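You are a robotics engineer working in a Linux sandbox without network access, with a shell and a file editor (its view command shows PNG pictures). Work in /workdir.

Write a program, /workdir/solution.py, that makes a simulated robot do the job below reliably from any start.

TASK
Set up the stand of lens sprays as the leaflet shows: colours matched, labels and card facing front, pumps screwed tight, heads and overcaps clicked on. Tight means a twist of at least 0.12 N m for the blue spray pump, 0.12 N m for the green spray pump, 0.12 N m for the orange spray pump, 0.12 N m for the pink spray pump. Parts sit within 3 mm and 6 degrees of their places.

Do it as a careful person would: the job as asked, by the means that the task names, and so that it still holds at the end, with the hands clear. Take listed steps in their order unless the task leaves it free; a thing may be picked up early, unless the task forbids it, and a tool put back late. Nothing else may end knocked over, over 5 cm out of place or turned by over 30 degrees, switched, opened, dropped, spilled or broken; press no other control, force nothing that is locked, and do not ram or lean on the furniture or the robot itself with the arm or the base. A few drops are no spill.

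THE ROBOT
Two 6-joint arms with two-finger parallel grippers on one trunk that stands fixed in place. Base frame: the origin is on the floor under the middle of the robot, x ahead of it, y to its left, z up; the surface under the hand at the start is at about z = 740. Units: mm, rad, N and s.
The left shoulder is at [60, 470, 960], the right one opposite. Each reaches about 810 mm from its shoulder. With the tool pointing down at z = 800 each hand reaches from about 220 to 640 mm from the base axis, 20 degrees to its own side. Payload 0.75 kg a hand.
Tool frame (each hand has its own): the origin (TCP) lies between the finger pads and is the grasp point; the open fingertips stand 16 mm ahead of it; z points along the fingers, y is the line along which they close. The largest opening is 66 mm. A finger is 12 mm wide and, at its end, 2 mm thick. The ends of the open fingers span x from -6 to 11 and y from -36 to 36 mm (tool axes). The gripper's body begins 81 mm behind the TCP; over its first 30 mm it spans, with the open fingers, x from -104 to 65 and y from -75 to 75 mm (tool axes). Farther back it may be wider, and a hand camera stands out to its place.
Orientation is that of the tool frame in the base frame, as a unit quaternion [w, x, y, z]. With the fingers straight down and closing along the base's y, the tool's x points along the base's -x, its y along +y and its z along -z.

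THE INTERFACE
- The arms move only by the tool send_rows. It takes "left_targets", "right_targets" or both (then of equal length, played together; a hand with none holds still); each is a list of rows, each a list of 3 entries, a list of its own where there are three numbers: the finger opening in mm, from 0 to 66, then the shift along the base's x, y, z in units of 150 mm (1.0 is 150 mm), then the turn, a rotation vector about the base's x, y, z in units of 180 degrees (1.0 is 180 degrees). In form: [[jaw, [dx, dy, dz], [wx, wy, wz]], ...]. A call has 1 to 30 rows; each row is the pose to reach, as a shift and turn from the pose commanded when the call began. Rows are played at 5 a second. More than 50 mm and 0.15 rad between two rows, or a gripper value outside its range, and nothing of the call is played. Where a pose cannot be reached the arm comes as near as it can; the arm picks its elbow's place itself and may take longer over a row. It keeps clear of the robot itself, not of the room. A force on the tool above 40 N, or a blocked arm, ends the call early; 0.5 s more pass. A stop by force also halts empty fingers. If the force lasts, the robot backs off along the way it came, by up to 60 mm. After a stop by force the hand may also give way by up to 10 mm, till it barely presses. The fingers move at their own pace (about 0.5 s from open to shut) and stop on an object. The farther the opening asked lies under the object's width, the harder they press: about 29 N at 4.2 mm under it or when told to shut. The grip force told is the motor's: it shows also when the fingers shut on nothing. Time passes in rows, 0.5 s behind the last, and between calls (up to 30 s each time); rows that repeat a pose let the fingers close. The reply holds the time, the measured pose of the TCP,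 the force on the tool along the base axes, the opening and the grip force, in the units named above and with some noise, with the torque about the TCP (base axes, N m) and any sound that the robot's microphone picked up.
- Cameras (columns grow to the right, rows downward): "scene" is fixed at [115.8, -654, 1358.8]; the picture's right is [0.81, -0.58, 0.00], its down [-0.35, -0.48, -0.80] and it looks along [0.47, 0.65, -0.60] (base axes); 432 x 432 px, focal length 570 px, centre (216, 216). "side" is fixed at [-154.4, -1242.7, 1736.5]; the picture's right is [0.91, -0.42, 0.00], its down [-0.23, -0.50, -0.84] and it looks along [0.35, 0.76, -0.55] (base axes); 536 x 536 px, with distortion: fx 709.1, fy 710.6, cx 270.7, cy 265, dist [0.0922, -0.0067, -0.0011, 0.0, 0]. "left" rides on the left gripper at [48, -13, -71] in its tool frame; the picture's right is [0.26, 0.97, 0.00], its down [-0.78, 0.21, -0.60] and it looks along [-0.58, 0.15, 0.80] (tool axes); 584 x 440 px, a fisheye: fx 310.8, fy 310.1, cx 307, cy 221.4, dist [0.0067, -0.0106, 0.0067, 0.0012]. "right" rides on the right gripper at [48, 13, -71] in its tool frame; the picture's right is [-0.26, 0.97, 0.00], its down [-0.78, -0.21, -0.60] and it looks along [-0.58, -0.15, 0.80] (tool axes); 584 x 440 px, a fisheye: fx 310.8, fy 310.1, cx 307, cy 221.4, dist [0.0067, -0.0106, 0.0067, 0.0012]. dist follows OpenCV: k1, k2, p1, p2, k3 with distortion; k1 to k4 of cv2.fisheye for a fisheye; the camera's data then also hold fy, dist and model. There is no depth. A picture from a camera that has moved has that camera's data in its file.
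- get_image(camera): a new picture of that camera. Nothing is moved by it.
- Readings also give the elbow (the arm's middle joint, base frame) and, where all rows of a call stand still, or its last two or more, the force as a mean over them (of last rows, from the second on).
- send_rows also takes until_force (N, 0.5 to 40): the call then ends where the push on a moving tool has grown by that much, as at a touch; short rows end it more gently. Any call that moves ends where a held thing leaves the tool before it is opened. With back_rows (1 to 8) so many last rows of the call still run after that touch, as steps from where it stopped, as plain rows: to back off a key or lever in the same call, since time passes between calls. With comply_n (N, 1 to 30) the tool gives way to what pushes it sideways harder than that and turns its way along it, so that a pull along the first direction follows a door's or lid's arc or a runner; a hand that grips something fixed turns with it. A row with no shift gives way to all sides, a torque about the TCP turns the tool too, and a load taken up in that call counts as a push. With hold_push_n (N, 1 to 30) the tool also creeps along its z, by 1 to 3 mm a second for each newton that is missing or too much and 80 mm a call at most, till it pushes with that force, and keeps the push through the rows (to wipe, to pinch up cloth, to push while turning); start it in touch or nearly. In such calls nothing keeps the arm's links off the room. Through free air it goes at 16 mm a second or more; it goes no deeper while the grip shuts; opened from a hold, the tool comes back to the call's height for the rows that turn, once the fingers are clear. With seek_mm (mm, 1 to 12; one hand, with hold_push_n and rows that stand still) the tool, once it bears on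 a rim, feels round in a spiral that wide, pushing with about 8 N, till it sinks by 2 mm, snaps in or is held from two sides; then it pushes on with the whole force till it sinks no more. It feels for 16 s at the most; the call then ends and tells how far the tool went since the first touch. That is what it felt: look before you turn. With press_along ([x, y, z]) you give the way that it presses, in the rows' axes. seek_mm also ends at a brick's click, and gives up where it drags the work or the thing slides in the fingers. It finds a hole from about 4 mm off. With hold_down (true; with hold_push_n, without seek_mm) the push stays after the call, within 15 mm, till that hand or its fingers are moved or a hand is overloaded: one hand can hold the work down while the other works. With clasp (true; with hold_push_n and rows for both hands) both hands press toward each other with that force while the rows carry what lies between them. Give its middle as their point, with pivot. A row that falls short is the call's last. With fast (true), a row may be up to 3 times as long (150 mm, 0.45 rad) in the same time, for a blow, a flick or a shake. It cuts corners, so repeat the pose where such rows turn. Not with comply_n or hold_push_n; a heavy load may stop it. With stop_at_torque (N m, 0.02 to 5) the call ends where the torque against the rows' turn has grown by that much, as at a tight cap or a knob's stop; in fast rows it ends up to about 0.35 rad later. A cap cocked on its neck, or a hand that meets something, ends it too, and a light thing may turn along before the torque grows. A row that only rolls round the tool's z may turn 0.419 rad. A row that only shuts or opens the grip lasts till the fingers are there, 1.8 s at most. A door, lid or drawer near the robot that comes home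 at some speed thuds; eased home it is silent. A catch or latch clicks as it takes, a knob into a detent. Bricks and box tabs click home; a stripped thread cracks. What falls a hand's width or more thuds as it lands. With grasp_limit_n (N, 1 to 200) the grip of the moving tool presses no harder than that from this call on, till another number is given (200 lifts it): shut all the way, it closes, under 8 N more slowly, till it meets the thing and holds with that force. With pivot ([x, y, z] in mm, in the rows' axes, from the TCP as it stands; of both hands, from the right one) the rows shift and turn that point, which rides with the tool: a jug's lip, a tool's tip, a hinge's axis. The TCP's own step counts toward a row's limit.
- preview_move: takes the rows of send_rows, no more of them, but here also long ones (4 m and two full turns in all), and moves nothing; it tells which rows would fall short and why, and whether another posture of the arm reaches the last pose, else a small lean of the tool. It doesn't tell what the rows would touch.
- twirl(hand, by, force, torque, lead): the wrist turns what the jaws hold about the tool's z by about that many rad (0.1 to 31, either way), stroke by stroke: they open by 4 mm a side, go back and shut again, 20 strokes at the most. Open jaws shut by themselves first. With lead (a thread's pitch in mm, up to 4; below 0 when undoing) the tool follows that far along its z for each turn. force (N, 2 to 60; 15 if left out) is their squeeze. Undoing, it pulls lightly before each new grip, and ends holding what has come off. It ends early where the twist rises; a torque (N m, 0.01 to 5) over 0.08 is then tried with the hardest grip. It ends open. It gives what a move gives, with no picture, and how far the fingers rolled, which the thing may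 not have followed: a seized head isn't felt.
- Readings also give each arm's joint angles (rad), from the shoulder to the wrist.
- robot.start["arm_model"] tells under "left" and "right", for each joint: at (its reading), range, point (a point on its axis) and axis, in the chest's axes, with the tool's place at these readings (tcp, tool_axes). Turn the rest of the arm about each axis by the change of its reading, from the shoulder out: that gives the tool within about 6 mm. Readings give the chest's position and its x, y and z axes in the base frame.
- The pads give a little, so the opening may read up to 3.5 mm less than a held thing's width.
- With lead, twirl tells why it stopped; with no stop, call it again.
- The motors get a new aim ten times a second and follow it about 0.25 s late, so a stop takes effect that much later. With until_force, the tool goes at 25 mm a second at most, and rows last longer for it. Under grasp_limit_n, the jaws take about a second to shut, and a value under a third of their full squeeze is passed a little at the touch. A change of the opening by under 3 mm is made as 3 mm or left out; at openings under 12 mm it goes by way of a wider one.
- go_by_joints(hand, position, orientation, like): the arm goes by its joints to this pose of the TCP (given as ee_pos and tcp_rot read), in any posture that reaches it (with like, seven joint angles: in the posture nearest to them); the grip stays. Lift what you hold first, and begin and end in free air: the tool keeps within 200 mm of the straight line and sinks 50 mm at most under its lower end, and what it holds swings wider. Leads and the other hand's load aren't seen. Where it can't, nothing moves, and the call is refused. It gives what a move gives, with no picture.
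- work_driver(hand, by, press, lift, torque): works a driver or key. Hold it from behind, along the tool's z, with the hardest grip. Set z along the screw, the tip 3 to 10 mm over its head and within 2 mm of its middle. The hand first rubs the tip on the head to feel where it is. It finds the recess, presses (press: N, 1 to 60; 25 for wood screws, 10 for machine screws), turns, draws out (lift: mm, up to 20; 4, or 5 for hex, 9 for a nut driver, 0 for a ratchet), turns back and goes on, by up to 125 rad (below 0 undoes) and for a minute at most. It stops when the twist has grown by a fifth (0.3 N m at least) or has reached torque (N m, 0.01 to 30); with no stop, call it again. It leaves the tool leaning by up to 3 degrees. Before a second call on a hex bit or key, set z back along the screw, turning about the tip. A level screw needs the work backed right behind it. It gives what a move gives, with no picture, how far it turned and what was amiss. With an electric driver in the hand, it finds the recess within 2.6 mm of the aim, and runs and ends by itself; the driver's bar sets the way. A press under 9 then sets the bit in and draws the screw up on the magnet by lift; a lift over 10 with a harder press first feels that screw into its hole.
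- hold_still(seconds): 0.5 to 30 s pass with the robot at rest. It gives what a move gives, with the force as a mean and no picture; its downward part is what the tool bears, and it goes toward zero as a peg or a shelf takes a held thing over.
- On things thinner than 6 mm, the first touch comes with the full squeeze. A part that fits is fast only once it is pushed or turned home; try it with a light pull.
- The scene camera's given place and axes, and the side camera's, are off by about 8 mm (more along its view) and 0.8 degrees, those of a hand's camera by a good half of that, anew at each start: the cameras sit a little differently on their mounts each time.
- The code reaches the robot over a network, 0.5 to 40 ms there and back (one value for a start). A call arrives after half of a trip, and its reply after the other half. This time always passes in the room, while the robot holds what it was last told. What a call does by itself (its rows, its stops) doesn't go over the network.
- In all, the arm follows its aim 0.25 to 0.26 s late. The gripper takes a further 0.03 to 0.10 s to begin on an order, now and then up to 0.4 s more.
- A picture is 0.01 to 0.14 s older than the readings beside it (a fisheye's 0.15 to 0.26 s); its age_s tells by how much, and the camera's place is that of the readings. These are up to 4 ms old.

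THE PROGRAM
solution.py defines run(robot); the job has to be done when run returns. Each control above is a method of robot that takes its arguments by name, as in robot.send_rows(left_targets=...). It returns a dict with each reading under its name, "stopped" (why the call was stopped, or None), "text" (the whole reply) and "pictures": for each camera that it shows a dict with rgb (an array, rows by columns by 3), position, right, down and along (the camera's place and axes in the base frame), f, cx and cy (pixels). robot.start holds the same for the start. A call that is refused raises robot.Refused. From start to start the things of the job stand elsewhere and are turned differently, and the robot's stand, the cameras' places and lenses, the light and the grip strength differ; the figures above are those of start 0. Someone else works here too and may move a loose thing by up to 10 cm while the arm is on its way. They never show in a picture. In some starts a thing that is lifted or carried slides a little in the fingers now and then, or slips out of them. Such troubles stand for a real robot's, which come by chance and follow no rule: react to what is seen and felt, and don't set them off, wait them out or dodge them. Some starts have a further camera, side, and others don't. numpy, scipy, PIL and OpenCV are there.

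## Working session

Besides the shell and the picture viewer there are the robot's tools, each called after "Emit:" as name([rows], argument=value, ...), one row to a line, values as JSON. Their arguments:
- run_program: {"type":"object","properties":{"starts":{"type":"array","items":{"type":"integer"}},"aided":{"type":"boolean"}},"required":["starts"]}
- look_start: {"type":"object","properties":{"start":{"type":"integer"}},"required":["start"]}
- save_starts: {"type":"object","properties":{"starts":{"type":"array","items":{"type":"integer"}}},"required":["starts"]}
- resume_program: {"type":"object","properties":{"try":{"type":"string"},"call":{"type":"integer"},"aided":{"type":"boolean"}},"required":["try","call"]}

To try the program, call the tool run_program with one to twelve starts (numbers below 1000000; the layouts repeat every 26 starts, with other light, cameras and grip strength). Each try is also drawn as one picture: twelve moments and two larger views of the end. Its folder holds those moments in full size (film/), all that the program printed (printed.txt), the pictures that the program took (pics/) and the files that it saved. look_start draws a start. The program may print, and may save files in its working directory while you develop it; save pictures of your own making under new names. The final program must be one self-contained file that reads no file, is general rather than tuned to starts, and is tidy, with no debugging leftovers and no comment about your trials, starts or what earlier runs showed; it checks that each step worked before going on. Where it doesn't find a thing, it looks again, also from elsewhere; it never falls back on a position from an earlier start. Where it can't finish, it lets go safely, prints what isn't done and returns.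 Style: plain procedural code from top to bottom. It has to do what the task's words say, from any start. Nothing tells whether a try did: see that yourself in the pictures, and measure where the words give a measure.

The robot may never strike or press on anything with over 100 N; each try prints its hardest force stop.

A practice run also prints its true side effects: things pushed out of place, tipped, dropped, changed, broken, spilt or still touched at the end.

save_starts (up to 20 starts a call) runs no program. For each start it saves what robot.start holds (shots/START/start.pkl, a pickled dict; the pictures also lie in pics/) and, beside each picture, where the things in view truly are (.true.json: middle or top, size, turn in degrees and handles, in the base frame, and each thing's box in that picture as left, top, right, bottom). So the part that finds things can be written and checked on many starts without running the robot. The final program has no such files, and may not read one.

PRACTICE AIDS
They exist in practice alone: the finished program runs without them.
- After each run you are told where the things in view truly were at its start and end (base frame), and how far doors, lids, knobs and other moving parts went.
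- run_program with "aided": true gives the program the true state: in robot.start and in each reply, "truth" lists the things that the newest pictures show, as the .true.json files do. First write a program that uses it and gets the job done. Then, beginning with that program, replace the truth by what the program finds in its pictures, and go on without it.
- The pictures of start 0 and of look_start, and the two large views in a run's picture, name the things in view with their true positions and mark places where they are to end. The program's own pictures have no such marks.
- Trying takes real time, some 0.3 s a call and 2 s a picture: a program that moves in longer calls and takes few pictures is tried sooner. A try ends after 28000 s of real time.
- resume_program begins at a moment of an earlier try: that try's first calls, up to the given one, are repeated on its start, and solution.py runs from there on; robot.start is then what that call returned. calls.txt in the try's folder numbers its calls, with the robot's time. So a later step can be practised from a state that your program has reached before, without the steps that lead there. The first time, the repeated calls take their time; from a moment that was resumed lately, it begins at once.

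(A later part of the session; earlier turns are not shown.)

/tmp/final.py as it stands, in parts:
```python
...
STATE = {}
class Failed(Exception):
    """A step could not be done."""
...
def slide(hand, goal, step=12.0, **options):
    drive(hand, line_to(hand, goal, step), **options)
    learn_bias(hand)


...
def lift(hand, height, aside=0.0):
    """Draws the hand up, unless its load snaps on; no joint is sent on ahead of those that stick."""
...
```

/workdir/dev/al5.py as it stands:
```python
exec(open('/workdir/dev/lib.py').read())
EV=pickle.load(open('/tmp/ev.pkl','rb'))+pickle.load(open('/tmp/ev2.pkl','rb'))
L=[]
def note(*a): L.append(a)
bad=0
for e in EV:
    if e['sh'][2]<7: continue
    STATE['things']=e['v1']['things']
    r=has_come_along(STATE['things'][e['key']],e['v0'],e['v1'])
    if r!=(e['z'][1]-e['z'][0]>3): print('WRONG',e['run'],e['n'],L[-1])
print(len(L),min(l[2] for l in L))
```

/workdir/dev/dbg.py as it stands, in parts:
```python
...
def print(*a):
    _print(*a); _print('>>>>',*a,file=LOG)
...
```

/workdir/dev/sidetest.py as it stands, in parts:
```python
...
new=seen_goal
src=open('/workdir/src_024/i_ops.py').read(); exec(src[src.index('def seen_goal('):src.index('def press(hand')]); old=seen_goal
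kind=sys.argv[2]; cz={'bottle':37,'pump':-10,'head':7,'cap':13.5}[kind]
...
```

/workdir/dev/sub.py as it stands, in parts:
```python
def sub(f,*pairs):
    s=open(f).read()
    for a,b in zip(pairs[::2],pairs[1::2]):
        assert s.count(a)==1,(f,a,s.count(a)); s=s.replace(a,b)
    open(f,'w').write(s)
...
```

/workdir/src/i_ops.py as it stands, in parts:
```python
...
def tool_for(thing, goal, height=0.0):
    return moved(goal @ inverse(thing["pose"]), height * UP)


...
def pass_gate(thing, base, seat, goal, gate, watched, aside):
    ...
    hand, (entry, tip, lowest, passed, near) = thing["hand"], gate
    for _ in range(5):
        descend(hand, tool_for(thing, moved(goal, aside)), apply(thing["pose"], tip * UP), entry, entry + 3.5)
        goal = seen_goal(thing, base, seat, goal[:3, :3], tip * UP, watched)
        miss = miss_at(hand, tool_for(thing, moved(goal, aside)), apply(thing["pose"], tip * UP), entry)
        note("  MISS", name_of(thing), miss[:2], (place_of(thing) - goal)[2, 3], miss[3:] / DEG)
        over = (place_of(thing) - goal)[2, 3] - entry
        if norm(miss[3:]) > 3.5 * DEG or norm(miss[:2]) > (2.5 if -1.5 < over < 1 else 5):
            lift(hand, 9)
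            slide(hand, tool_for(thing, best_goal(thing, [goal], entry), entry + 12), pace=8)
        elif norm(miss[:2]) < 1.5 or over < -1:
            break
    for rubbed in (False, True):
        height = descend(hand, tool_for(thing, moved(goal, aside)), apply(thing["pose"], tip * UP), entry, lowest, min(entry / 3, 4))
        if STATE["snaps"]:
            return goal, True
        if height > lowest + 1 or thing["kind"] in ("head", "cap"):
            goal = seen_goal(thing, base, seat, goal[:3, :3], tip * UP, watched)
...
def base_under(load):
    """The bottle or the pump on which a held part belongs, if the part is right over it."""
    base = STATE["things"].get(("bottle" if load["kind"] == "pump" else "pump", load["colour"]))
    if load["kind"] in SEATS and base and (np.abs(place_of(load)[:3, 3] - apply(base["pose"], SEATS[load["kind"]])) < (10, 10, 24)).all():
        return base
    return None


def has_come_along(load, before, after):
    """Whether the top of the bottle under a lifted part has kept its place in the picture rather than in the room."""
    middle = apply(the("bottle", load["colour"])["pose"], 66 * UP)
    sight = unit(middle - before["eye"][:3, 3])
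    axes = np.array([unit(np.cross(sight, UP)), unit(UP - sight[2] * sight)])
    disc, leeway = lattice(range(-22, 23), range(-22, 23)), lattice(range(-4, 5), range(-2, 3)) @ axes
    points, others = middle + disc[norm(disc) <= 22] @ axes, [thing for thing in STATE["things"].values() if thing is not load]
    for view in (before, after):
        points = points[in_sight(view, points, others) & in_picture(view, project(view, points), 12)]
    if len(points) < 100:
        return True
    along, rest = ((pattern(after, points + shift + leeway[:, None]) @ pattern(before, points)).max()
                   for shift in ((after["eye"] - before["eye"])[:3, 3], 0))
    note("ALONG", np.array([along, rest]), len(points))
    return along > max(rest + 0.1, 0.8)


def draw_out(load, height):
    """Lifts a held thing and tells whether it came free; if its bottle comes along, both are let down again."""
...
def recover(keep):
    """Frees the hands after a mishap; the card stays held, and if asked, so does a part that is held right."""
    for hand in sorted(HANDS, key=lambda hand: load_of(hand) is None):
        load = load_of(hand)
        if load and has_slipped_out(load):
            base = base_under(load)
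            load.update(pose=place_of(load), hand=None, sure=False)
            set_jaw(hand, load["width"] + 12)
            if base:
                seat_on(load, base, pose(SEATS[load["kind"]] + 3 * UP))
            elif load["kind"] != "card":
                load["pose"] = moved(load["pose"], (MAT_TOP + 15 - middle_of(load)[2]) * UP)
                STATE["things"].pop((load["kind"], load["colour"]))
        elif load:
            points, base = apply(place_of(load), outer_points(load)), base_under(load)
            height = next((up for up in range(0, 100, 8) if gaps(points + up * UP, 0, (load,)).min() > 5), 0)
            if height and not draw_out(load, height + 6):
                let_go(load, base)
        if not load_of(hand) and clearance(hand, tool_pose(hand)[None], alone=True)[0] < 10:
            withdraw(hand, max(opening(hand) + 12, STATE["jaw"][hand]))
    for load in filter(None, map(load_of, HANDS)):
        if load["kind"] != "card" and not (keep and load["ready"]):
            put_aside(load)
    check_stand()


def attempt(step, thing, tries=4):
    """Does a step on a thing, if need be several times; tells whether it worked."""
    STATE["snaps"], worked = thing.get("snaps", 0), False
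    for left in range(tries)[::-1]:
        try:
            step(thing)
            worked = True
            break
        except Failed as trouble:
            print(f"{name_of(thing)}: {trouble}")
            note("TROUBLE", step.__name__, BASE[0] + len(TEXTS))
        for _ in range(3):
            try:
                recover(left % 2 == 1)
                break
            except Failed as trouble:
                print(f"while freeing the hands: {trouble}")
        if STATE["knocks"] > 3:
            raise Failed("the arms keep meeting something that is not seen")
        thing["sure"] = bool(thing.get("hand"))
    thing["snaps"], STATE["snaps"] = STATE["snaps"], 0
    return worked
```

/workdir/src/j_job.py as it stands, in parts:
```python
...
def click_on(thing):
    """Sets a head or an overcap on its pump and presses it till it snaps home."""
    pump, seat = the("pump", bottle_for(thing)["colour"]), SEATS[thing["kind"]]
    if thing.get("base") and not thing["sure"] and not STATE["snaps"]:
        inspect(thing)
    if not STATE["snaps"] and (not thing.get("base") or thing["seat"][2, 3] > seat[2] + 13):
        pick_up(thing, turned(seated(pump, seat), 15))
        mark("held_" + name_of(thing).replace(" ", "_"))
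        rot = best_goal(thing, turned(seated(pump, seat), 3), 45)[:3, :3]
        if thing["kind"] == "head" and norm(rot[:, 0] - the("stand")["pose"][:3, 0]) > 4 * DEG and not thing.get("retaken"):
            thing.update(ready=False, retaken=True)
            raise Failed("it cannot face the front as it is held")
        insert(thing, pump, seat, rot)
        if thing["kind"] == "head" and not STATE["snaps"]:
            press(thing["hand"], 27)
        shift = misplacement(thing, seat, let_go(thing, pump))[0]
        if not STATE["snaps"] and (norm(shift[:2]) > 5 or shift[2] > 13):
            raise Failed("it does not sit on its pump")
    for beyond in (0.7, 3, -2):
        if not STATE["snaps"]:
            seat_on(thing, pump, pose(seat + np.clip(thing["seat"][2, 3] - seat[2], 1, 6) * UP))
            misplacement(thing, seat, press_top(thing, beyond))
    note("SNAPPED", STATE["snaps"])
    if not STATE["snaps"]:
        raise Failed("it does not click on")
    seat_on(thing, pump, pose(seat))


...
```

```bash
cd /workdir && cat > /tmp/pt.py <<'E'
import glob,re,numpy as np
for f in sorted(glob.glob('/workdir/runs/034_*/log.txt')):
    L=open(f).read().split('\n')
    for i,l in enumerate(L):
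        if ' TOP ' in l:
            P=[];res=''
            for m in L[i+1:]:
                if ' press [' in m: P.append([float(x) for x in re.findall(r'-?\d+\.\d*',m)])
                if 'snap' in m: res+='snap '
                if 'RESULT' in m or 'TROUBLE' in m: res+=m[5:60]; break
            print(f.split('/')[-2][9:],l[5:].ljust(22),len(P),P[-1][:3] if P else '',[round(p[5]) for p in P[-3:]],res)
E
python3 /tmp/pt.py
```

```text
185 TOP left -60.0 55.0    9 [-0.45, 0.8, -2.82] [27, 32, 35] RESULT blue head [-0.81  0.49  1.6 ] 4.87 [0.51 0.43]
185 TOP left -60.0 55.0    9 [-0.33, 0.61, -4.52] [27, 30, 29] snap RESULT blue head [-0.06 -0.2  -0.13] 2.15 [0.51 0.43]
185 TOP right 60.0 55.0    4 [0.04, -0.53, -1.92] [11, 14, 19] snap RESULT blue cap [ 0.55  0.72 -1.11] 1.54 [0.56 0.46]
185 TOP right -15.0 55.0   3 [0.07, 0.58, -2.52] [5, 9, 12] snap RESULT orange cap [-0.33  0.12  0.33] -0.17 [0.43 0.37]
194 TOP right -15.0 65.0   8 [-2.53, -1.96, -4.11] [24, 28, 34] RESULT orange head [-1.3   0.52  2.14] -3.92 [0.31 0.27
194 TOP right -15.0 65.0   10 [-0.01, -1.95, -1.82] [32, 30, 30] TROUBLE click_on 810
194 TOP right 0.0 65.0     8 [-2.08, 1.05, -4.9] [26, 25, 28] snap RESULT orange head [-0.58  0.07  0.76] 0.39 [0.51 0.43]
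194 TOP right -30.0 55.0   4 [-1.34, 0.2, -2.07] [9, 13, 16] snap RESULT orange cap [-0.57  0.41  0.7 ] -1.0 [0.41 0.35]
194 TOP right 45.0 55.0    4 [-0.62, 0.49, -1.59] [12, 16, 18] snap RESULT blue cap [ 0.05  0.01 -0.09] -1.05 [0.59 0.5 ]
30 TOP left -30.0 65.0    9 [-1.93, 0.7, -3.81] [28, 29, 34] RESULT orange head [-1.29  0.55  2.16] -3.14 [0.41 0.36
30 TOP left -30.0 65.0    10 [-0.48, 0.49, -2.73] [29, 32, 33] RESULT orange head [-1.02  0.4   1.7 ] -3.53 [0.49 0.42
30 TOP left -30.0 65.0    9 [-1.52, 0.22, -2.77] [27, 29, 34] RESULT orange head [-1.02  0.47  1.46] -4.03 [0.48 0.41
30 TOP left -30.0 65.0    7 [-0.73, 0.53, -4.48] [21, 26, 26] snap RESULT orange head [-1.01  0.5   1.3 ] -3.64 [0.49 0.42
30 TOP right 15.0 55.0    0  [] TROUBLE click_on 1045
30 TOP left -30.0 55.0    4 [-0.39, 1.08, -3.33] [8, 13, 16] snap RESULT orange cap [-0.01  0.06  0.03] -0.74 [0.44 0.37]
30 TOP left -15.0 55.0    2 [0.11, -0.55, -1.48] [10, 14] snap RESULT green cap [-0.05  0.04  0.06] 0.08 [0.5  0.43]
31 TOP left -60.0 55.0    10 [-1.66, 1.63, -2.22] [31, 32, 34] RESULT blue head [-0.17 -0.16  0.3 ] 1.56 [0.52 0.44]
31 TOP left -60.0 55.0    6 [0.11, 0.94, -3.12] [17, 20, 23] snap RESULT blue head [-0.19 -0.06 -0.01] -0.49 [0.52 0.45]
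31 TOP right 45.0 55.0    4 [-0.76, 0.04, -1.51] [9, 13, 16] snap RESULT blue cap [ 0.31  0.21 -0.49] -0.35 [0.57 0.49]
31 TOP right 0.0 55.0     3 [0.74, 0.05, -1.01] [7, 12, 17] snap RESULT orange cap [ 0.14 -0.03 -0.2 ] 0.61 [0.39 0.34]
34 TOP left -105.0 55.0   4 [0.83, -0.76, -1.94] [10, 12, 17] snap RESULT green cap [ 0.   -0.06 -0.07] 0.51 [0.54 0.46]
34 TOP right -15.0 55.0   4 [0.72, -0.1, -3.4] [8, 12, 16] snap RESULT pink cap [-0.33  0.15  0.39] 1.21 [0.56 0.47]
35 TOP left 0.0 65.0      9 [-1.91, 1.53, -4.51] [26, 30, 35] RESULT blue head [-1.23 -0.15  1.88] -0.32 [0.55 0.48]
35 TOP left 0.0 65.0      5 [-0.82, 2.11, -5.73] [13, 17, 18] snap RESULT blue head [-0.96 -0.06  1.47] -0.2 [0.62 0.53]
35 TOP right 60.0 45.0    4 [-0.16, -1.45, -0.86] [13, 16, 18] snap RESULT blue cap [ 0.19  0.24 -0.25] 0.93 [0.62 0.53]
35 TOP right 30.0 45.0    2 [-0.25, 0.04, -1.39] [8, 12] snap RESULT green cap [ 0.15  0.06 -0.13] 0.32 [0.69 0.58]
39 TOP left -30.0 55.0    9 [1.01, 2.97, -1.95] [27, 30, 32] RESULT orange head [-0.92  0.5   1.28] -0.53 [0.47 0.41
39 TOP left -30.0 55.0    5 [1.0, -0.91, -4.72] [12, 15, 17] snap RESULT orange head [-0.22  0.05  0.18] 0.78 [0.56 0.48]
39 TOP right 15.0 45.0    5 [-0.18, -0.13, -1.67] [15, 19, 22] snap RESULT orange cap [ 0.6   0.09 -0.39] -0.73 [0.46 0.39]
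39 TOP right 0.0 55.0     6 [-0.66, -1.84, -3.58] [17, 21, 24] snap RESULT pink cap [-0.38  0.    0.33] -0.2 [0.53 0.45]
40 TOP right 15.0 55.0    4 [0.87, 0.91, -5.45] [8, 11, 16] snap RESULT orange head [-0.6   0.06  0.61] 3.51 [0.58 0.49]
40 TOP right 45.0 55.0    5 [0.17, -0.87, -2.86] [15, 18, 23] snap RESULT orange cap [-0.32 -0.23  0.41] -1.82 [0.53 0.45]
40 TOP right 45.0 45.0    4 [0.35, -0.34, -1.5] [13, 17, 20] snap RESULT green cap [-0.23 -0.17  0.26] -0.82 [0.65 0.56]
43 TOP right 60.0 55.0    9 [-1.84, -0.32, -2.47] [29, 29, 32] RESULT pink head [-0.47 -0.26  0.98] -1.42 [0.47 0.41]
43 TOP right 60.0 55.0    10 [-0.55, -0.88, -1.12] [30, 32, 34] RESULT pink head [-0.89 -0.96  1.42] -1.97 [0.49 0.42]
43 TOP right 60.0 55.0    9 [-0.13, 0.06, -1.19] [28, 30, 33] snap RESULT pink head [-0.55 -0.56  0.82] -2.85 [0.51 0.43]
43 TOP right 15.0 55.0    5 [-0.3, 0.34, -2.96] [12, 16, 19] snap RESULT pink cap [-0.25 -0.07  0.2 ] 0.16 [0.46 0.39]
43 TOP right 45.0 55.0    4 [-0.48, -0.35, -1.79] [10, 14, 17] snap RESULT orange cap [ 0.04  0.06 -0.14] -1.37 [0.38 0.32]
45 TOP left -60.0 45.0    9 [-1.79, -0.44, -2.58] [30, 30, 35] RESULT green head [-0.4   0.43  0.66] 1.65 [0.58 0.48]
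45 TOP left -60.0 45.0    7 [-0.51, 0.82, -2.84] [22, 24, 27] snap RESULT green head [-0.76  1.01  0.79] 5.0 [0.6 0.5]
45 TOP right 45.0 45.0    4 [-0.15, -1.13, -0.98] [14, 17, 20] snap RESULT green cap [-0.33 -0.25  0.36] -2.07 [0.55 0.47]
45 TOP left -30.0 55.0    3 [-0.78, 1.35, -3.78] [4, 8, 12] snap RESULT blue cap [ 0.33 -0.13 -0.4 ] 0.71 [0.54 0.45]
```

```bash
cd /workdir/src && python3 - <<'E'
exec(open('/workdir/dev/sub.py').read())
sub('i_ops.py','return along > max(rest + 0.1, 0.8)','return along > max((1 + rest) / 2, 0.75)',
'< (10, 10, 24)).all()','< (20, 20, 26)).all()',
'''            lift(hand, 9)
            slide(hand, tool_for(thing, best_goal''','''            if not draw_out(thing, 9):
                return goal, True
            slide(hand, tool_for(thing, best_goal''',
'if height and not draw_out(load, height + 6):','if (height or base) and not draw_out(load, height + 6):',
'''        if STATE["knocks"] > 3:
''','''        else:
            raise Failed("the hands cannot be freed")
        if STATE["knocks"] > 4:
''')
sub('j_job.py','for beyond in (0.7, 3, -2):','for beyond in (3, 4.5, 0.7) if thing["kind"] == "head" else (0.7, 3, -2):')
E
cd /workdir; sed -i "s#+pickle.load(open('/tmp/ev2.pkl','rb'))#+pickle.load(open('/tmp/ev2.pkl','rb'))+pickle.load(open('/tmp/ev3.pkl','rb'))#" dev/al5.py; cat >> dev/al5.py <<'E'
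print(np.sort([(1-l[1][0])/(1-l[1][1]) for l in L])[15:30])
E
python3 dev/al5.py; grep -B2 -A2 "while freeing" runs/026_start67/printed.txt | cut -c1-150; grep -n "def base_under" -A8 src/i_ops.py; python3 dev/final.py solution.py && python3 dev/names.py solution.py
```

```text
89 785
[0.18 0.18 0.19 0.19 0.21 0.24 0.26 0.84 0.91 0.96 1.13 1.25 1.37 1.42 1.48]
card: the left arm was stopped: stopped in row 2 (left hand): the force on the tool passed its limit at 40 N (the readings are from after the stop); t
card: its corner does not sink into the groove
while freeing the hands: the right arm was stopped: out of reach
Not done: card
359:def base_under(load):
360-    """The bottle or the pump on which a held part belongs, if the part is right over it."""
361-    base = STATE["things"].get(("bottle" if load["kind"] == "pump" else "pump", load["colour"]))
362-    if load["kind"] in SEATS and base and (np.abs(place_of(load)[:3, 3] - apply(base["pose"], SEATS[load["kind"]])) < (20, 20, 26)).all():
363-        return base
364-    return None
365-
366-
367-def has_come_along(load, before, after):
unused {'total'} in colour_match
unused globals ['run']
```

Emit:
run_program(starts=[208,210,213,214,217,218,222,223,225,226,229,231])

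```text
start 208: the program ran to its end; ended at 2926 s after 2448 calls; force stops 0; side effects: none; picture: runs/035_start208/film.png
truly, at the start (base frame, mm): blue atomiser bottle middle [335.0, 100.0, 786.0], turned 75.0 degrees; green atomiser bottle middle [710.0, 153.0, 757.0], turned -60.0 degrees; orange atomiser bottle middle [447.0, 158.0, 786.0], turned -91.0 degrees; pink atomiser bottle middle [473.0, 212.0, 786.0], turned -32.0 degrees; header card middle [640.0, 180.0, 835.0], turned -90.0 degrees; blue spray pump middle [638.0, -115.0, 795.0], turned -90.0 degrees; blue spray head middle [493.0, -235.0, 756.0], turned -90.0 degrees; blue overcap middle [416.0, -180.0, 760.0], turned -122.0 degrees; green spray pump middle [638.0, -235.0, 795.0], turned -90.0 degrees; green spray head middle [553.0, -235.0, 756.0], turned -90.0 degrees; green overcap middle [373.0, -170.0, 762.0], turned -90.0 degrees; orange spray pump middle [638.0, -55.0, 795.0], turned -90.0 degrees; orange spray head middle [504.0, -177.0, 756.0], turned -59.0 degrees; orange overcap middle [433.0, -235.0, 762.0], turned -90.0 degrees; pink spray pump middle [638.0, -175.0, 795.0], turned -90.0 degrees; pink spray head middle [553.0, -170.0, 756.0], turned -90.0 degrees
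truly, at the end (base frame, mm): blue atomiser bottle middle [510.0, 109.0, 796.0], turned -89.0 degrees; green atomiser bottle middle [510.0, 49.0, 796.0], turned -91.0 degrees; orange atomiser bottle middle [509.0, -10.0, 796.0], turned -90.0 degrees; pink atomiser bottle middle [510.0, -71.0, 796.0], turned -91.0 degrees; header card middle [557.0, 19.0, 844.0], turned -90.0 degrees; blue spray pump middle [510.0, 109.0, 811.0], turned -43.0 degrees; blue spray head middle [510.0, 109.0, 851.0], turned -89.0 degrees; blue overcap middle [510.0, 109.0, 850.0], turned 87.0 degrees; green spray pump middle [510.0, 49.0, 811.0], turned -91.0 degrees; green spray head middle [510.0, 49.0, 851.0], turned -88.0 degrees; green overcap middle [510.0, 49.0, 850.0], turned -138.0 degrees; orange spray pump middle [509.0, -10.0, 811.0], turned -59.0 degrees; orange spray head middle [509.0, -10.0, 851.0], turned -87.0 degrees; orange overcap middle [509.0, -10.0, 850.0], turned 40.0 degrees; pink spray pump middle [510.0, -71.0, 811.0], turned -59.0 degrees; pink spray head middle [510.0, -71.0, 851.0], turned -90.0 degrees
green head: the green head is not where it was
card: its corner is not at the end of the slot
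The stand is set up.

start 210: the program ran to its end; ended at 2472 s after 2134 calls; force stops 0; side effects: none; picture: runs/035_start210/film.png
truly, at the start (base frame, mm): blue atomiser bottle middle [365.0, 283.0, 786.0], turned 0.0 degrees; green atomiser bottle middle [292.0, 37.0, 786.0], turned -28.0 degrees; orange atomiser bottle middle [311.0, 121.0, 786.0], turned 6.0 degrees; pink atomiser bottle middle [482.0, 304.0, 786.0], turned 22.0 degrees; header card middle [590.0, 180.0, 835.0], turned -90.0 degrees; blue spray pump middle [588.0, -115.0, 795.0], turned -90.0 degrees; blue spray head middle [443.0, -235.0, 756.0], turned -90.0 degrees; blue overcap middle [383.0, -170.0, 762.0], turned -90.0 degrees; green spray pump middle [588.0, -235.0, 795.0], turned -90.0 degrees; green spray head middle [503.0, -235.0, 756.0], turned -90.0 degrees; green overcap middle [337.0, -186.0, 760.0], turned 117.0 degrees; orange spray pump middle [588.0, -55.0, 795.0], turned -90.0 degrees; orange spray head middle [458.0, -179.0, 756.0], turned 2.0 degrees; orange overcap middle [383.0, -235.0, 762.0], turned -90.0 degrees; pink spray pump middle [588.0, -175.0, 795.0], turned -90.0 degrees; pink spray head middle [503.0, -170.0, 756.0], turned -90.0 degrees
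truly, at the end (base frame, mm): blue atomiser bottle middle [460.0, 106.0, 796.0], turned -90.0 degrees; green atomiser bottle middle [460.0, 46.0, 796.0], turned -91.0 degrees; orange atomiser bottle middle [460.0, -13.0, 796.0], turned -90.0 degrees; pink atomiser bottle middle [461.0, -73.0, 796.0], turned -89.0 degrees; header card middle [507.0, 17.0, 844.0], turned -90.0 degrees; blue spray pump middle [460.0, 106.0, 811.0], turned -45.0 degrees; blue spray head middle [460.0, 106.0, 851.0], turned -88.0 degrees; blue overcap middle [460.0, 106.0, 850.0], turned -174.0 degrees; green spray pump middle [460.0, 46.0, 811.0], turned -16.0 degrees; green spray head middle [460.0, 46.0, 851.0], turned -88.0 degrees; green overcap middle [460.0, 46.0, 850.0], turned -150.0 degrees; orange spray pump middle [460.0, -13.0, 811.0], turned -116.0 degrees; orange spray head middle [460.0, -13.0, 851.0], turned -90.0 degrees; orange overcap middle [460.0, -13.0, 850.0], turned 19.0 degrees; pink spray pump middle [461.0, -73.0, 811.0], turned -91.0 degrees; pink spray head middle [461.0, -73.0, 851.0], turned -87.0 degrees
The stand is set up.

start 213: the program ran to its end; ended at 2827 s after 2268 calls; force stops 0; side effects: none; picture: runs/035_start213/film.png
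truly, at the start (base frame, mm): blue atomiser bottle middle [418.0, 253.0, 786.0], turned -27.0 degrees; green atomiser bottle middle [342.0, 254.0, 786.0], turned -2.0 degrees; orange atomiser bottle middle [281.0, 231.0, 786.0], turned 18.0 degrees; pink atomiser bottle middle [325.0, 67.0, 786.0], turned 112.0 degrees; header card middle [590.0, 130.0, 835.0], turned -90.0 degrees; blue spray pump middle [588.0, -165.0, 795.0], turned -90.0 degrees; blue spray head middle [443.0, -285.0, 756.0], turned -90.0 degrees; blue overcap middle [383.0, -220.0, 762.0], turned -90.0 degrees; green spray pump middle [588.0, -285.0, 795.0], turned -90.0 degrees; green spray head middle [503.0, -285.0, 756.0], turned -90.0 degrees; green overcap middle [304.0, -214.0, 760.0], turned 75.0 degrees; orange spray pump middle [588.0, -105.0, 795.0], turned -90.0 degrees; orange spray head middle [443.0, -220.0, 756.0], turned -90.0 degrees; orange overcap middle [383.0, -285.0, 762.0], turned -90.0 degrees; pink spray pump middle [588.0, -225.0, 795.0], turned -90.0 degrees; pink spray head middle [503.0, -220.0, 756.0], turned -90.0 degrees
truly, at the end (base frame, mm): blue atomiser bottle middle [461.0, 60.0, 796.0], turned -89.0 degrees; green atomiser bottle middle [462.0, -1.0, 796.0], turned -89.0 degrees; orange atomiser bottle middle [463.0, -61.0, 796.0], turned -89.0 degrees; pink atomiser bottle middle [463.0, -120.0, 796.0], turned -89.0 degrees; header card middle [509.0, -30.0, 844.0], turned -89.0 degrees; blue spray pump middle [461.0, 60.0, 811.0], turned -42.0 degrees; blue spray head middle [461.0, 60.0, 851.0], turned -87.0 degrees; blue overcap middle [461.0, 60.0, 850.0], turned 152.0 degrees; green spray pump middle [462.0, -1.0, 811.0], turned -59.0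 degrees; green spray head middle [462.0, -1.0, 851.0], turned -87.0 degrees; green overcap middle [462.0, -1.0, 850.0], turned -171.0 degrees; orange spray pump middle [463.0, -61.0, 811.0], turned -61.0 degrees; orange spray head middle [463.0, -61.0, 852.0], turned -90.0 degrees; orange overcap middle [463.0, -61.0, 850.0], turned -7.0 degrees; pink spray pump middle [463.0, -120.0, 811.0], turned -90.0 degrees; pink spray head middle [463.0, -120.0, 851.0], turned -91.0 degrees
orange bottle: the orange bottle is not found
blue head: the blue head cannot be brought to its place as it is held
blue head: it cannot face the front as it is held
The stand is set up.

start 214: the program ran to its end; ended at 2990 s after 2409 calls; force stops 0; side effects: none; picture: runs/035_start214/film.png
truly, at the start (base frame, mm): blue atomiser bottle middle [420.0, -92.0, 786.0], turned -8.0 degrees; green atomiser bottle middle [473.0, -8.0, 786.0], turned -103.0 degrees; orange atomiser bottle middle [606.0, 230.0, 786.0], turned 61.0 degrees; pink atomiser bottle middle [511.0, 246.0, 786.0], turned -59.0 degrees; header card middle [690.0, 130.0, 835.0], turned -90.0 degrees; blue spray pump middle [688.0, -165.0, 795.0], turned -90.0 degrees; blue spray head middle [549.0, -298.0, 756.0], turned 155.0 degrees; blue overcap middle [481.0, -237.0, 760.0], turned -4.0 degrees; green spray pump middle [688.0, -285.0, 795.0], turned -90.0 degrees; green spray head middle [603.0, -285.0, 756.0], turned -90.0 degrees; green overcap middle [435.0, -232.0, 760.0], turned -156.0 degrees; orange spray pump middle [688.0, -105.0, 795.0], turned -90.0 degrees; orange spray head middle [543.0, -220.0, 756.0], turned -90.0 degrees; orange overcap middle [483.0, -285.0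, 762.0], turned -90.0 degrees; pink spray pump middle [688.0, -225.0, 795.0], turned -90.0 degrees; pink spray head middle [603.0, -220.0, 756.0], turned -90.0 degrees
truly, at the end (base frame, mm): blue atomiser bottle middle [562.0, 61.0, 796.0], turned -91.0 degrees; green atomiser bottle middle [562.0, 1.0, 796.0], turned -90.0 degrees; orange atomiser bottle middle [562.0, -59.0, 796.0], turned -91.0 degrees; pink atomiser bottle middle [562.0, -119.0, 796.0], turned -90.0 degrees; header card middle [607.0, -30.0, 844.0], turned -90.0 degrees; blue spray pump middle [562.0, 61.0, 811.0], turned -47.0 degrees; blue spray head middle [562.0, 61.0, 851.0], turned -98.0 degrees; blue overcap middle [562.0, 61.0, 850.0], turned 178.0 degrees; green spray pump middle [562.0, 1.0, 811.0], turned -78.0 degrees; green spray head middle [562.0, 1.0, 851.0], turned -85.0 degrees; green overcap middle [562.0, 1.0, 850.0], turned -173.0 degrees; orange spray pump middle [562.0, -59.0, 811.0], turned -46.0 degrees; orange spray head middle [562.0, -59.0, 851.0], turned -69.0 degrees; orange overcap middle [562.0, -59.0, 850.0], turned 35.0 degrees; pink spray pump middle [562.0, -119.0, 811.0], turned -106.0 degrees; pink spray head middle [562.0, -119.0, 851.0], turned -93.0 degrees
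blue head: the blue head is not where it was
The stand is set up.

start 217: the program ran to its end; ended at 2450 s after 1985 calls; force stops 0; side effects: none; picture: runs/035_start217/film.png
truly, at the start (base frame, mm): blue atomiser bottle middle [306.0, 208.0, 786.0], turned 49.0 degrees; green atomiser bottle middle [391.0, 139.0, 786.0], turned -100.0 degrees; orange atomiser bottle middle [371.0, 7.0, 786.0], turned -70.0 degrees; pink atomiser bottle middle [316.0, 298.0, 786.0], turned 157.0 degrees; header card middle [590.0, 180.0, 835.0], turned -90.0 degrees; blue spray pump middle [588.0, -115.0, 795.0], turned -90.0 degrees; blue spray head middle [429.0, -244.0, 756.0], turned 168.0 degrees; blue overcap middle [383.0, -170.0, 762.0], turned -90.0 degrees; green spray pump middle [588.0, -235.0, 795.0], turned -90.0 degrees; green spray head middle [503.0, -235.0, 756.0], turned -90.0 degrees; green overcap middle [323.0, -189.0, 760.0], turned 2.0 degrees; orange spray pump middle [588.0, -55.0, 795.0], turned -90.0 degrees; orange spray head middle [443.0, -170.0, 756.0], turned -90.0 degrees; orange overcap middle [366.0, -246.0, 760.0], turned -120.0 degrees; pink spray pump middle [588.0, -175.0, 795.0], turned -90.0 degrees; pink spray head middle [503.0, -170.0, 756.0], turned -90.0 degrees
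truly, at the end (base frame, mm): blue atomiser bottle middle [461.0, 110.0, 796.0], turned -90.0 degrees; green atomiser bottle middle [461.0, 50.0, 796.0], turned -90.0 degrees; orange atomiser bottle middle [461.0, -9.0, 796.0], turned -90.0 degrees; pink atomiser bottle middle [461.0, -70.0, 796.0], turned -91.0 degrees; header card middle [504.0, 20.0, 844.0], turned -90.0 degrees; blue spray pump middle [461.0, 110.0, 811.0], turned -29.0 degrees; blue spray head middle [461.0, 110.0, 851.0], turned -89.0 degrees; blue overcap middle [461.0, 110.0, 850.0], turned 174.0 degrees; green spray pump middle [461.0, 50.0, 811.0], turned 1.0 degrees; green spray head middle [461.0, 50.0, 851.0], turned -86.0 degrees; green overcap middle [461.0, 50.0, 850.0], turned -115.0 degrees; orange spray pump middle [461.0, -9.0, 811.0], turned -120.0 degrees; orange spray head middle [461.0, -9.0, 851.0], turned -90.0 degrees; orange overcap middle [461.0, -9.0, 850.0], turned -141.0 degrees; pink spray pump middle [461.0, -70.0, 811.0], turned -92.0 degrees; pink spray head middle [461.0, -70.0, 851.0], turned -91.0 degrees
The stand is set up.

start 218: the program ran to its end; ended at 2557 s after 2043 calls; force stops 0; side effects: none; picture: runs/035_start218/film.png
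truly, at the start (base frame, mm): blue atomiser bottle middle [285.0, 12.0, 786.0], turned 116.0 degrees; green atomiser bottle middle [340.0, 188.0, 786.0], turned -89.0 degrees; orange atomiser bottle middle [339.0, 261.0, 786.0], turned 135.0 degrees; pink atomiser bottle middle [332.0, -92.0, 786.0], turned 141.0 degrees; header card middle [590.0, 130.0, 835.0], turned -90.0 degrees; blue spray pump middle [588.0, -165.0, 795.0], turned -90.0 degrees; blue spray head middle [443.0, -285.0, 756.0], turned -90.0 degrees; blue overcap middle [383.0, -220.0, 762.0], turned -90.0 degrees; green spray pump middle [588.0, -285.0, 795.0], turned -90.0 degrees; green spray head middle [503.0, -285.0, 756.0], turned -90.0 degrees; green overcap middle [332.0, -205.0, 760.0], turned 128.0 degrees; orange spray pump middle [588.0, -105.0, 795.0], turned -90.0 degrees; orange spray head middle [443.0, -220.0, 756.0], turned -90.0 degrees; orange overcap middle [383.0, -285.0, 762.0], turned -90.0 degrees; pink spray pump middle [588.0, -225.0, 795.0], turned -90.0 degrees; pink spray head middle [503.0, -220.0, 756.0], turned -90.0 degrees
truly, at the end (base frame, mm): blue atomiser bottle middle [460.0, 61.0, 796.0], turned -90.0 degrees; green atomiser bottle middle [460.0, 1.0, 796.0], turned -90.0 degrees; orange atomiser bottle middle [460.0, -59.0, 796.0], turned -89.0 degrees; pink atomiser bottle middle [461.0, -119.0, 796.0], turned -90.0 degrees; header card middle [508.0, -29.0, 844.0], turned -90.0 degrees; blue spray pump middle [460.0, 61.0, 811.0], turned -44.0 degrees; blue spray head middle [460.0, 61.0, 851.0], turned -88.0 degrees; blue overcap middle [460.0, 61.0, 850.0], turned 158.0 degrees; green spray pump middle [460.0, 1.0, 811.0], turned 23.0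 degrees; green spray head middle [460.0, 1.0, 851.0], turned -90.0 degrees; green overcap middle [460.0, 1.0, 850.0], turned -166.0 degrees; orange spray pump middle [460.0, -59.0, 811.0], turned -120.0 degrees; orange spray head middle [460.0, -59.0, 851.0], turned -92.0 degrees; orange overcap middle [460.0, -59.0, 850.0], turned -8.0 degrees; pink spray pump middle [461.0, -119.0, 811.0], turned 0.0 degrees; pink spray head middle [461.0, -119.0, 851.0], turned -91.0 degrees
The stand is set up.

start 222: the program ran to its end; ended at 2967 s after 2364 calls; force stops 0; side effects: none; picture: runs/035_start222/film.png
truly, at the start (base frame, mm): blue atomiser bottle middle [462.0, 157.0, 786.0], turned 57.0 degrees; green atomiser bottle middle [600.0, 256.0, 786.0], turned 157.0 degrees; orange atomiser bottle middle [551.0, 188.0, 786.0], turned 159.0 degrees; pink atomiser bottle middle [402.0, 26.0, 786.0], turned -95.0 degrees; header card middle [690.0, 130.0, 835.0], turned -90.0 degrees; blue spray pump middle [688.0, -165.0, 795.0], turned -90.0 degrees; blue spray head middle [551.0, -275.0, 756.0], turned -91.0 degrees; blue overcap middle [483.0, -220.0, 762.0], turned -90.0 degrees; green spray pump middle [688.0, -285.0, 795.0], turned -90.0 degrees; green spray head middle [618.0, -265.0, 756.0], turned -144.0 degrees; green overcap middle [423.0, -220.0, 762.0], turned -90.0 degrees; orange spray pump middle [688.0, -105.0, 795.0], turned -90.0 degrees; orange spray head middle [556.0, -209.0, 756.0], turned -135.0 degrees; orange overcap middle [483.0, -285.0, 762.0], turned -90.0 degrees; pink spray pump middle [688.0, -225.0, 795.0], turned -90.0 degrees; pink spray head middle [603.0, -220.0, 756.0], turned -90.0 degrees
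truly, at the end (base frame, mm): blue atomiser bottle middle [558.0, 62.0, 796.0], turned -90.0 degrees; green atomiser bottle middle [558.0, 1.0, 796.0], turned -90.0 degrees; orange atomiser bottle middle [558.0, -59.0, 796.0], turned -92.0 degrees; pink atomiser bottle middle [558.0, -118.0, 796.0], turned -91.0 degrees; header card middle [603.0, -29.0, 844.0], turned -90.0 degrees; blue spray pump middle [558.0, 62.0, 811.0], turned -44.0 degrees; blue spray head middle [558.0, 62.0, 851.0], turned -95.0 degrees; blue overcap middle [558.0, 62.0, 850.0], turned -150.0 degrees; green spray pump middle [558.0, 1.0, 811.0], turned -44.0 degrees; green spray head middle [558.0, 1.0, 851.0], turned -88.0 degrees; green overcap middle [558.0, 1.0, 850.0], turned -142.0 degrees; orange spray pump middle [558.0, -59.0, 811.0], turned -60.0 degrees; orange spray head middle [558.0, -59.0, 851.0], turned -89.0 degrees; orange overcap middle [558.0, -59.0, 850.0], turned -24.0 degrees; pink spray pump middle [558.0, -118.0, 811.0], turned -91.0 degrees; pink spray head middle [558.0, -118.0, 851.0], turned -90.0 degrees
The stand is set up.

start 223: the program ran to its end; ended at 2943 s after 2343 calls; force stops 0; side effects: none; picture: runs/035_start223/film.png
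truly, at the start (base frame, mm): blue atomiser bottle middle [468.0, 144.0, 786.0], turned -173.0 degrees; green atomiser bottle middle [489.0, -92.0, 786.0], turned -110.0 degrees; orange atomiser bottle middle [387.0, -52.0, 786.0], turned -94.0 degrees; pink atomiser bottle middle [481.0, -20.0, 786.0], turned 65.0 degrees; header card middle [690.0, 80.0, 835.0], turned -90.0 degrees; blue spray pump middle [688.0, -215.0, 795.0], turned -90.0 degrees; blue spray head middle [542.0, -353.0, 756.0], turned 20.0 degrees; blue overcap middle [469.0, -270.0, 760.0], turned -161.0 degrees; green spray pump middle [688.0, -335.0, 795.0], turned -90.0 degrees; green spray head middle [587.0, -347.0, 756.0], turned 170.0 degrees; green overcap middle [407.0, -271.0, 760.0], turned -55.0 degrees; orange spray pump middle [688.0, -155.0, 795.0], turned -90.0 degrees; orange spray head middle [543.0, -270.0, 756.0], turned -90.0 degrees; orange overcap middle [483.0, -335.0, 762.0], turned -90.0 degrees; pink spray pump middle [688.0, -275.0, 795.0], turned -90.0 degrees; pink spray head middle [584.0, -263.0, 756.0], turned -4.0 degrees
truly, at the end (base frame, mm): blue atomiser bottle middle [563.0, 12.0, 796.0], turned -89.0 degrees; green atomiser bottle middle [563.0, -49.0, 796.0], turned -90.0 degrees; orange atomiser bottle middle [564.0, -109.0, 796.0], turned -90.0 degrees; pink atomiser bottle middle [565.0, -169.0, 796.0], turned -90.0 degrees; header card middle [609.0, -78.0, 844.0], turned -90.0 degrees; blue spray pump middle [563.0, 12.0, 811.0], turned -76.0 degrees; blue spray head middle [563.0, 12.0, 851.0], turned -86.0 degrees; blue overcap middle [563.0, 12.0, 850.0], turned 128.0 degrees; green spray pump middle [563.0, -49.0, 811.0], turned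 14.0 degrees; green spray head middle [563.0, -49.0, 851.0], turned -89.0 degrees; green overcap middle [563.0, -49.0, 850.0], turned -142.0 degrees; orange spray pump middle [564.0, -109.0, 811.0], turned -135.0 degrees; orange spray head middle [564.0, -109.0, 851.0], turned -92.0 degrees; orange overcap middle [564.0, -109.0, 850.0], turned 24.0 degrees; pink spray pump middle [565.0, -169.0, 811.0], turned -91.0 degrees; pink spray head middle [565.0, -169.0, 851.0], turned -91.0 degrees
green cap: the green cap is not where it was
green cap: no way is found to move the green cap
green cap: no way is found to move the green cap
green cap: no way is found to move the green cap
The stand is set up.

start 225: the program ran to its end; ended at 2861 s after 2335 calls; force stops 0; side effects: none; picture: runs/035_start225/film.png
truly, at the start (base frame, mm): blue atomiser bottle middle [298.0, 97.0, 786.0], turned 72.0 degrees; green atomiser bottle middle [299.0, 357.0, 786.0], turned 71.0 degrees; orange atomiser bottle middle [412.0, 310.0, 786.0], turned 25.0 degrees; pink atomiser bottle middle [491.0, 335.0, 786.0], turned -118.0 degrees; header card middle [590.0, 230.0, 835.0], turned -90.0 degrees; blue spray pump middle [588.0, -65.0, 795.0], turned -90.0 degrees; blue spray head middle [435.0, -203.0, 756.0], turned -40.0 degrees; blue overcap middle [383.0, -120.0, 762.0], turned -90.0 degrees; green spray pump middle [588.0, -185.0, 795.0], turned -90.0 degrees; green spray head middle [503.0, -185.0, 756.0], turned -90.0 degrees; green overcap middle [323.0, -120.0, 762.0], turned -90.0 degrees; orange spray pump middle [588.0, -5.0, 795.0], turned -90.0 degrees; orange spray head middle [443.0, -120.0, 756.0], turned -90.0 degrees; orange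 overcap middle [383.0, -185.0, 762.0], turned -90.0 degrees; pink spray pump middle [588.0, -125.0, 795.0], turned -90.0 degrees; pink spray head middle [489.0, -117.0, 756.0], turned 139.0 degrees
truly, at the end (base frame, mm): blue atomiser bottle middle [447.0, 162.0, 796.0], turned -87.0 degrees; green atomiser bottle middle [450.0, 102.0, 796.0], turned -87.0 degrees; orange atomiser bottle middle [454.0, 43.0, 796.0], turned -87.0 degrees; pink atomiser bottle middle [458.0, -17.0, 796.0], turned -87.0 degrees; header card middle [497.0, 75.0, 844.0], turned -87.0 degrees; blue spray pump middle [447.0, 162.0, 811.0], turned -41.0 degrees; blue spray head middle [447.0, 162.0, 851.0], turned -82.0 degrees; blue overcap middle [447.0, 162.0, 850.0], turned -32.0 degrees; green spray pump middle [450.0, 102.0, 811.0], turned -42.0 degrees; green spray head middle [450.0, 102.0, 851.0], turned -86.0 degrees; green overcap middle [450.0, 102.0, 850.0], turned -57.0 degrees; orange spray pump middle [454.0, 43.0, 811.0], turned -56.0 degrees; orange spray head middle [454.0, 43.0, 851.0], turned -86.0 degrees; orange overcap middle [454.0, 43.0, 850.0], turned 158.0 degrees; pink spray pump middle [458.0, -17.0, 811.0], turned -98.0 degrees; pink spray head middle [457.0, -17.0, 851.0], turned -87.0 degrees
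blue pump: the left arm was stopped: stopped in row 4 (left hand): the held thing left the tool; the commanded pose is now the measured one
The stand is set up.

start 226: the program ran to its end; ended at 2793 s after 2319 calls; force stops 0; side effects: none; picture: runs/035_start226/film.png
truly, at the start (base frame, mm): blue atomiser bottle middle [434.0, -45.0, 786.0], turned 15.0 degrees; green atomiser bottle middle [719.0, 165.0, 757.0], turned 8.0 degrees; orange atomiser bottle middle [426.0, -129.0, 786.0], turned -88.0 degrees; pink atomiser bottle middle [355.0, 136.0, 786.0], turned -148.0 degrees; header card middle [640.0, 130.0, 835.0], turned -90.0 degrees; blue spray pump middle [638.0, -165.0, 795.0], turned -90.0 degrees; blue spray head middle [493.0, -285.0, 756.0], turned -90.0 degrees; blue overcap middle [444.0, -216.0, 760.0], turned 139.0 degrees; green spray pump middle [638.0, -285.0, 795.0], turned -90.0 degrees; green spray head middle [553.0, -285.0, 756.0], turned -90.0 degrees; green overcap middle [373.0, -220.0, 762.0], turned -90.0 degrees; orange spray pump middle [638.0, -105.0, 795.0], turned -90.0 degrees; orange spray head middle [493.0, -220.0, 756.0], turned -90.0 degrees; orange overcap middle [433.0, -285.0, 762.0], turned -90.0 degrees; pink spray pump middle [638.0, -225.0, 795.0], turned -90.0 degrees; pink spray head middle [573.0, -219.0, 756.0], turned -126.0 degrees
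truly, at the end (base frame, mm): blue atomiser bottle middle [514.0, 60.0, 796.0], turned -90.0 degrees; green atomiser bottle middle [513.0, 1.0, 796.0], turned -90.0 degrees; orange atomiser bottle middle [513.0, -59.0, 796.0], turned -90.0 degrees; pink atomiser bottle middle [513.0, -120.0, 796.0], turned -91.0 degrees; header card middle [561.0, -30.0, 844.0], turned -90.0 degrees; blue spray pump middle [514.0, 60.0, 811.0], turned -45.0 degrees; blue spray head middle [514.0, 60.0, 851.0], turned -93.0 degrees; blue overcap middle [514.0, 60.0, 850.0], turned -157.0 degrees; green spray pump middle [513.0, 1.0, 811.0], turned -51.0 degrees; green spray head middle [513.0, 1.0, 851.0], turned -88.0 degrees; green overcap middle [513.0, 1.0, 850.0], turned 162.0 degrees; orange spray pump middle [513.0, -59.0, 811.0], turned -120.0 degrees; orange spray head middle [513.0, -59.0, 851.0], turned -91.0 degrees; orange overcap middle [513.0, -59.0, 850.0], turned 10.0 degrees; pink spray pump middle [513.0, -120.0, 811.0], turned -90.0 degrees; pink spray head middle [513.0, -120.0, 851.0], turned -87.0 degrees
green bottle: the green bottle is no longer where it was
The stand is set up.

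start 229: the program ran to its end; ended at 2610 s after 2132 calls; force stops 0; side effects: none; picture: runs/035_start229/film.png
truly, at the start (base frame, mm): blue atomiser bottle middle [537.0, 211.0, 786.0], turned 56.0 degrees; green atomiser bottle middle [668.0, 86.0, 777.0], turned 44.0 degrees; orange atomiser bottle middle [373.0, -81.0, 786.0], turned -49.0 degrees; pink atomiser bottle middle [334.0, 78.0, 786.0], turned -135.0 degrees; header card middle [590.0, 80.0, 835.0], turned -90.0 degrees; blue spray pump middle [588.0, -215.0, 795.0], turned -90.0 degrees; blue spray head middle [443.0, -335.0, 756.0], turned -90.0 degrees; blue overcap middle [383.0, -270.0, 762.0], turned -90.0 degrees; green spray pump middle [588.0, -335.0, 795.0], turned -90.0 degrees; green spray head middle [503.0, -335.0, 756.0], turned -90.0 degrees; green overcap middle [323.0, -270.0, 762.0], turned -90.0 degrees; orange spray pump middle [588.0, -155.0, 795.0], turned -90.0 degrees; orange spray head middle [454.0, -267.0, 756.0], turned -121.0 degrees; orange overcap middle [383.0, -335.0, 762.0], turned -90.0 degrees; pink spray pump middle [588.0, -275.0, 795.0], turned -90.0 degrees; pink spray head middle [503.0, -270.0, 756.0], turned -90.0 degrees
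truly, at the end (base frame, mm): blue atomiser bottle middle [469.0, 10.0, 796.0], turned -92.0 degrees; green atomiser bottle middle [467.0, -50.0, 796.0], turned -91.0 degrees; orange atomiser bottle middle [466.0, -110.0, 796.0], turned -92.0 degrees; pink atomiser bottle middle [464.0, -171.0, 796.0], turned -92.0 degrees; header card middle [514.0, -82.0, 844.0], turned -92.0 degrees; blue spray pump middle [469.0, 10.0, 811.0], turned -47.0 degrees; blue spray head middle [469.0, 10.0, 851.0], turned -89.0 degrees; blue overcap middle [469.0, 10.0, 850.0], turned 40.0 degrees; green spray pump middle [467.0, -50.0, 811.0], turned 15.0 degrees; green spray head middle [467.0, -50.0, 851.0], turned -94.0 degrees; green overcap middle [467.0, -50.0, 850.0], turned -89.0 degrees; orange spray pump middle [466.0, -110.0, 811.0], turned -92.0 degrees; orange spray head middle [466.0, -110.0, 851.0], turned -93.0 degrees; orange overcap middle [466.0, -110.0, 850.0], turned -35.0 degrees; pink spray pump middle [464.0, -171.0, 811.0], turned -98.0 degrees; pink spray head middle [464.0, -171.0, 851.0], turned -92.0 degrees
The stand is set up.

start 231: the program ran to its end; ended at 2815 s after 2242 calls; force stops 0; side effects: none; picture: runs/035_start231/film.png
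truly, at the start (base frame, mm): blue atomiser bottle middle [432.0, 218.0, 786.0], turned 65.0 degrees; green atomiser bottle middle [313.0, -24.0, 786.0], turned 120.0 degrees; orange atomiser bottle middle [280.0, -91.0, 786.0], turned -60.0 degrees; pink atomiser bottle middle [670.0, 170.0, 777.0], turned 49.0 degrees; header card middle [590.0, 130.0, 835.0], turned -90.0 degrees; blue spray pump middle [588.0, -165.0, 795.0], turned -90.0 degrees; blue spray head middle [443.0, -285.0, 756.0], turned -90.0 degrees; blue overcap middle [383.0, -220.0, 762.0], turned -90.0 degrees; green spray pump middle [588.0, -285.0, 795.0], turned -90.0 degrees; green spray head middle [494.0, -300.0, 756.0], turned 124.0 degrees; green overcap middle [341.0, -224.0, 760.0], turned -6.0 degrees; orange spray pump middle [588.0, -105.0, 795.0], turned -90.0 degrees; orange spray head middle [443.0, -220.0, 756.0], turned -90.0 degrees; orange overcap middle [400.0, -304.0, 760.0], turned -26.0 degrees; pink spray pump middle [588.0, -225.0, 795.0], turned -90.0 degrees; pink spray head middle [503.0, -220.0, 756.0], turned -90.0 degrees
truly, at the end (base frame, mm): blue atomiser bottle middle [458.0, 63.0, 796.0], turned -90.0 degrees; green atomiser bottle middle [458.0, 3.0, 796.0], turned -89.0 degrees; orange atomiser bottle middle [458.0, -57.0, 796.0], turned -91.0 degrees; pink atomiser bottle middle [459.0, -118.0, 796.0], turned -90.0 degrees; header card middle [503.0, -28.0, 844.0], turned -90.0 degrees; blue spray pump middle [458.0, 63.0, 811.0], turned -15.0 degrees; blue spray head middle [458.0, 63.0, 851.0], turned -91.0 degrees; blue overcap middle [458.0, 63.0, 850.0], turned 176.0 degrees; green spray pump middle [458.0, 3.0, 811.0], turned -14.0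 degrees; green spray head middle [458.0, 3.0, 851.0], turned -87.0 degrees; green overcap middle [458.0, 3.0, 850.0], turned 173.0 degrees; orange spray pump middle [458.0, -57.0, 811.0], turned -91.0 degrees; orange spray head middle [458.0, -57.0, 851.0], turned -93.0 degrees; orange overcap middle [458.0, -57.0, 850.0], turned 164.0 degrees; pink spray pump middle [459.0, -118.0, 811.0], turned -90.0 degrees; pink spray head middle [459.0, -118.0, 851.0], turned -93.0 degrees
green head: the green head is no longer where it was
The stand is set up.
```

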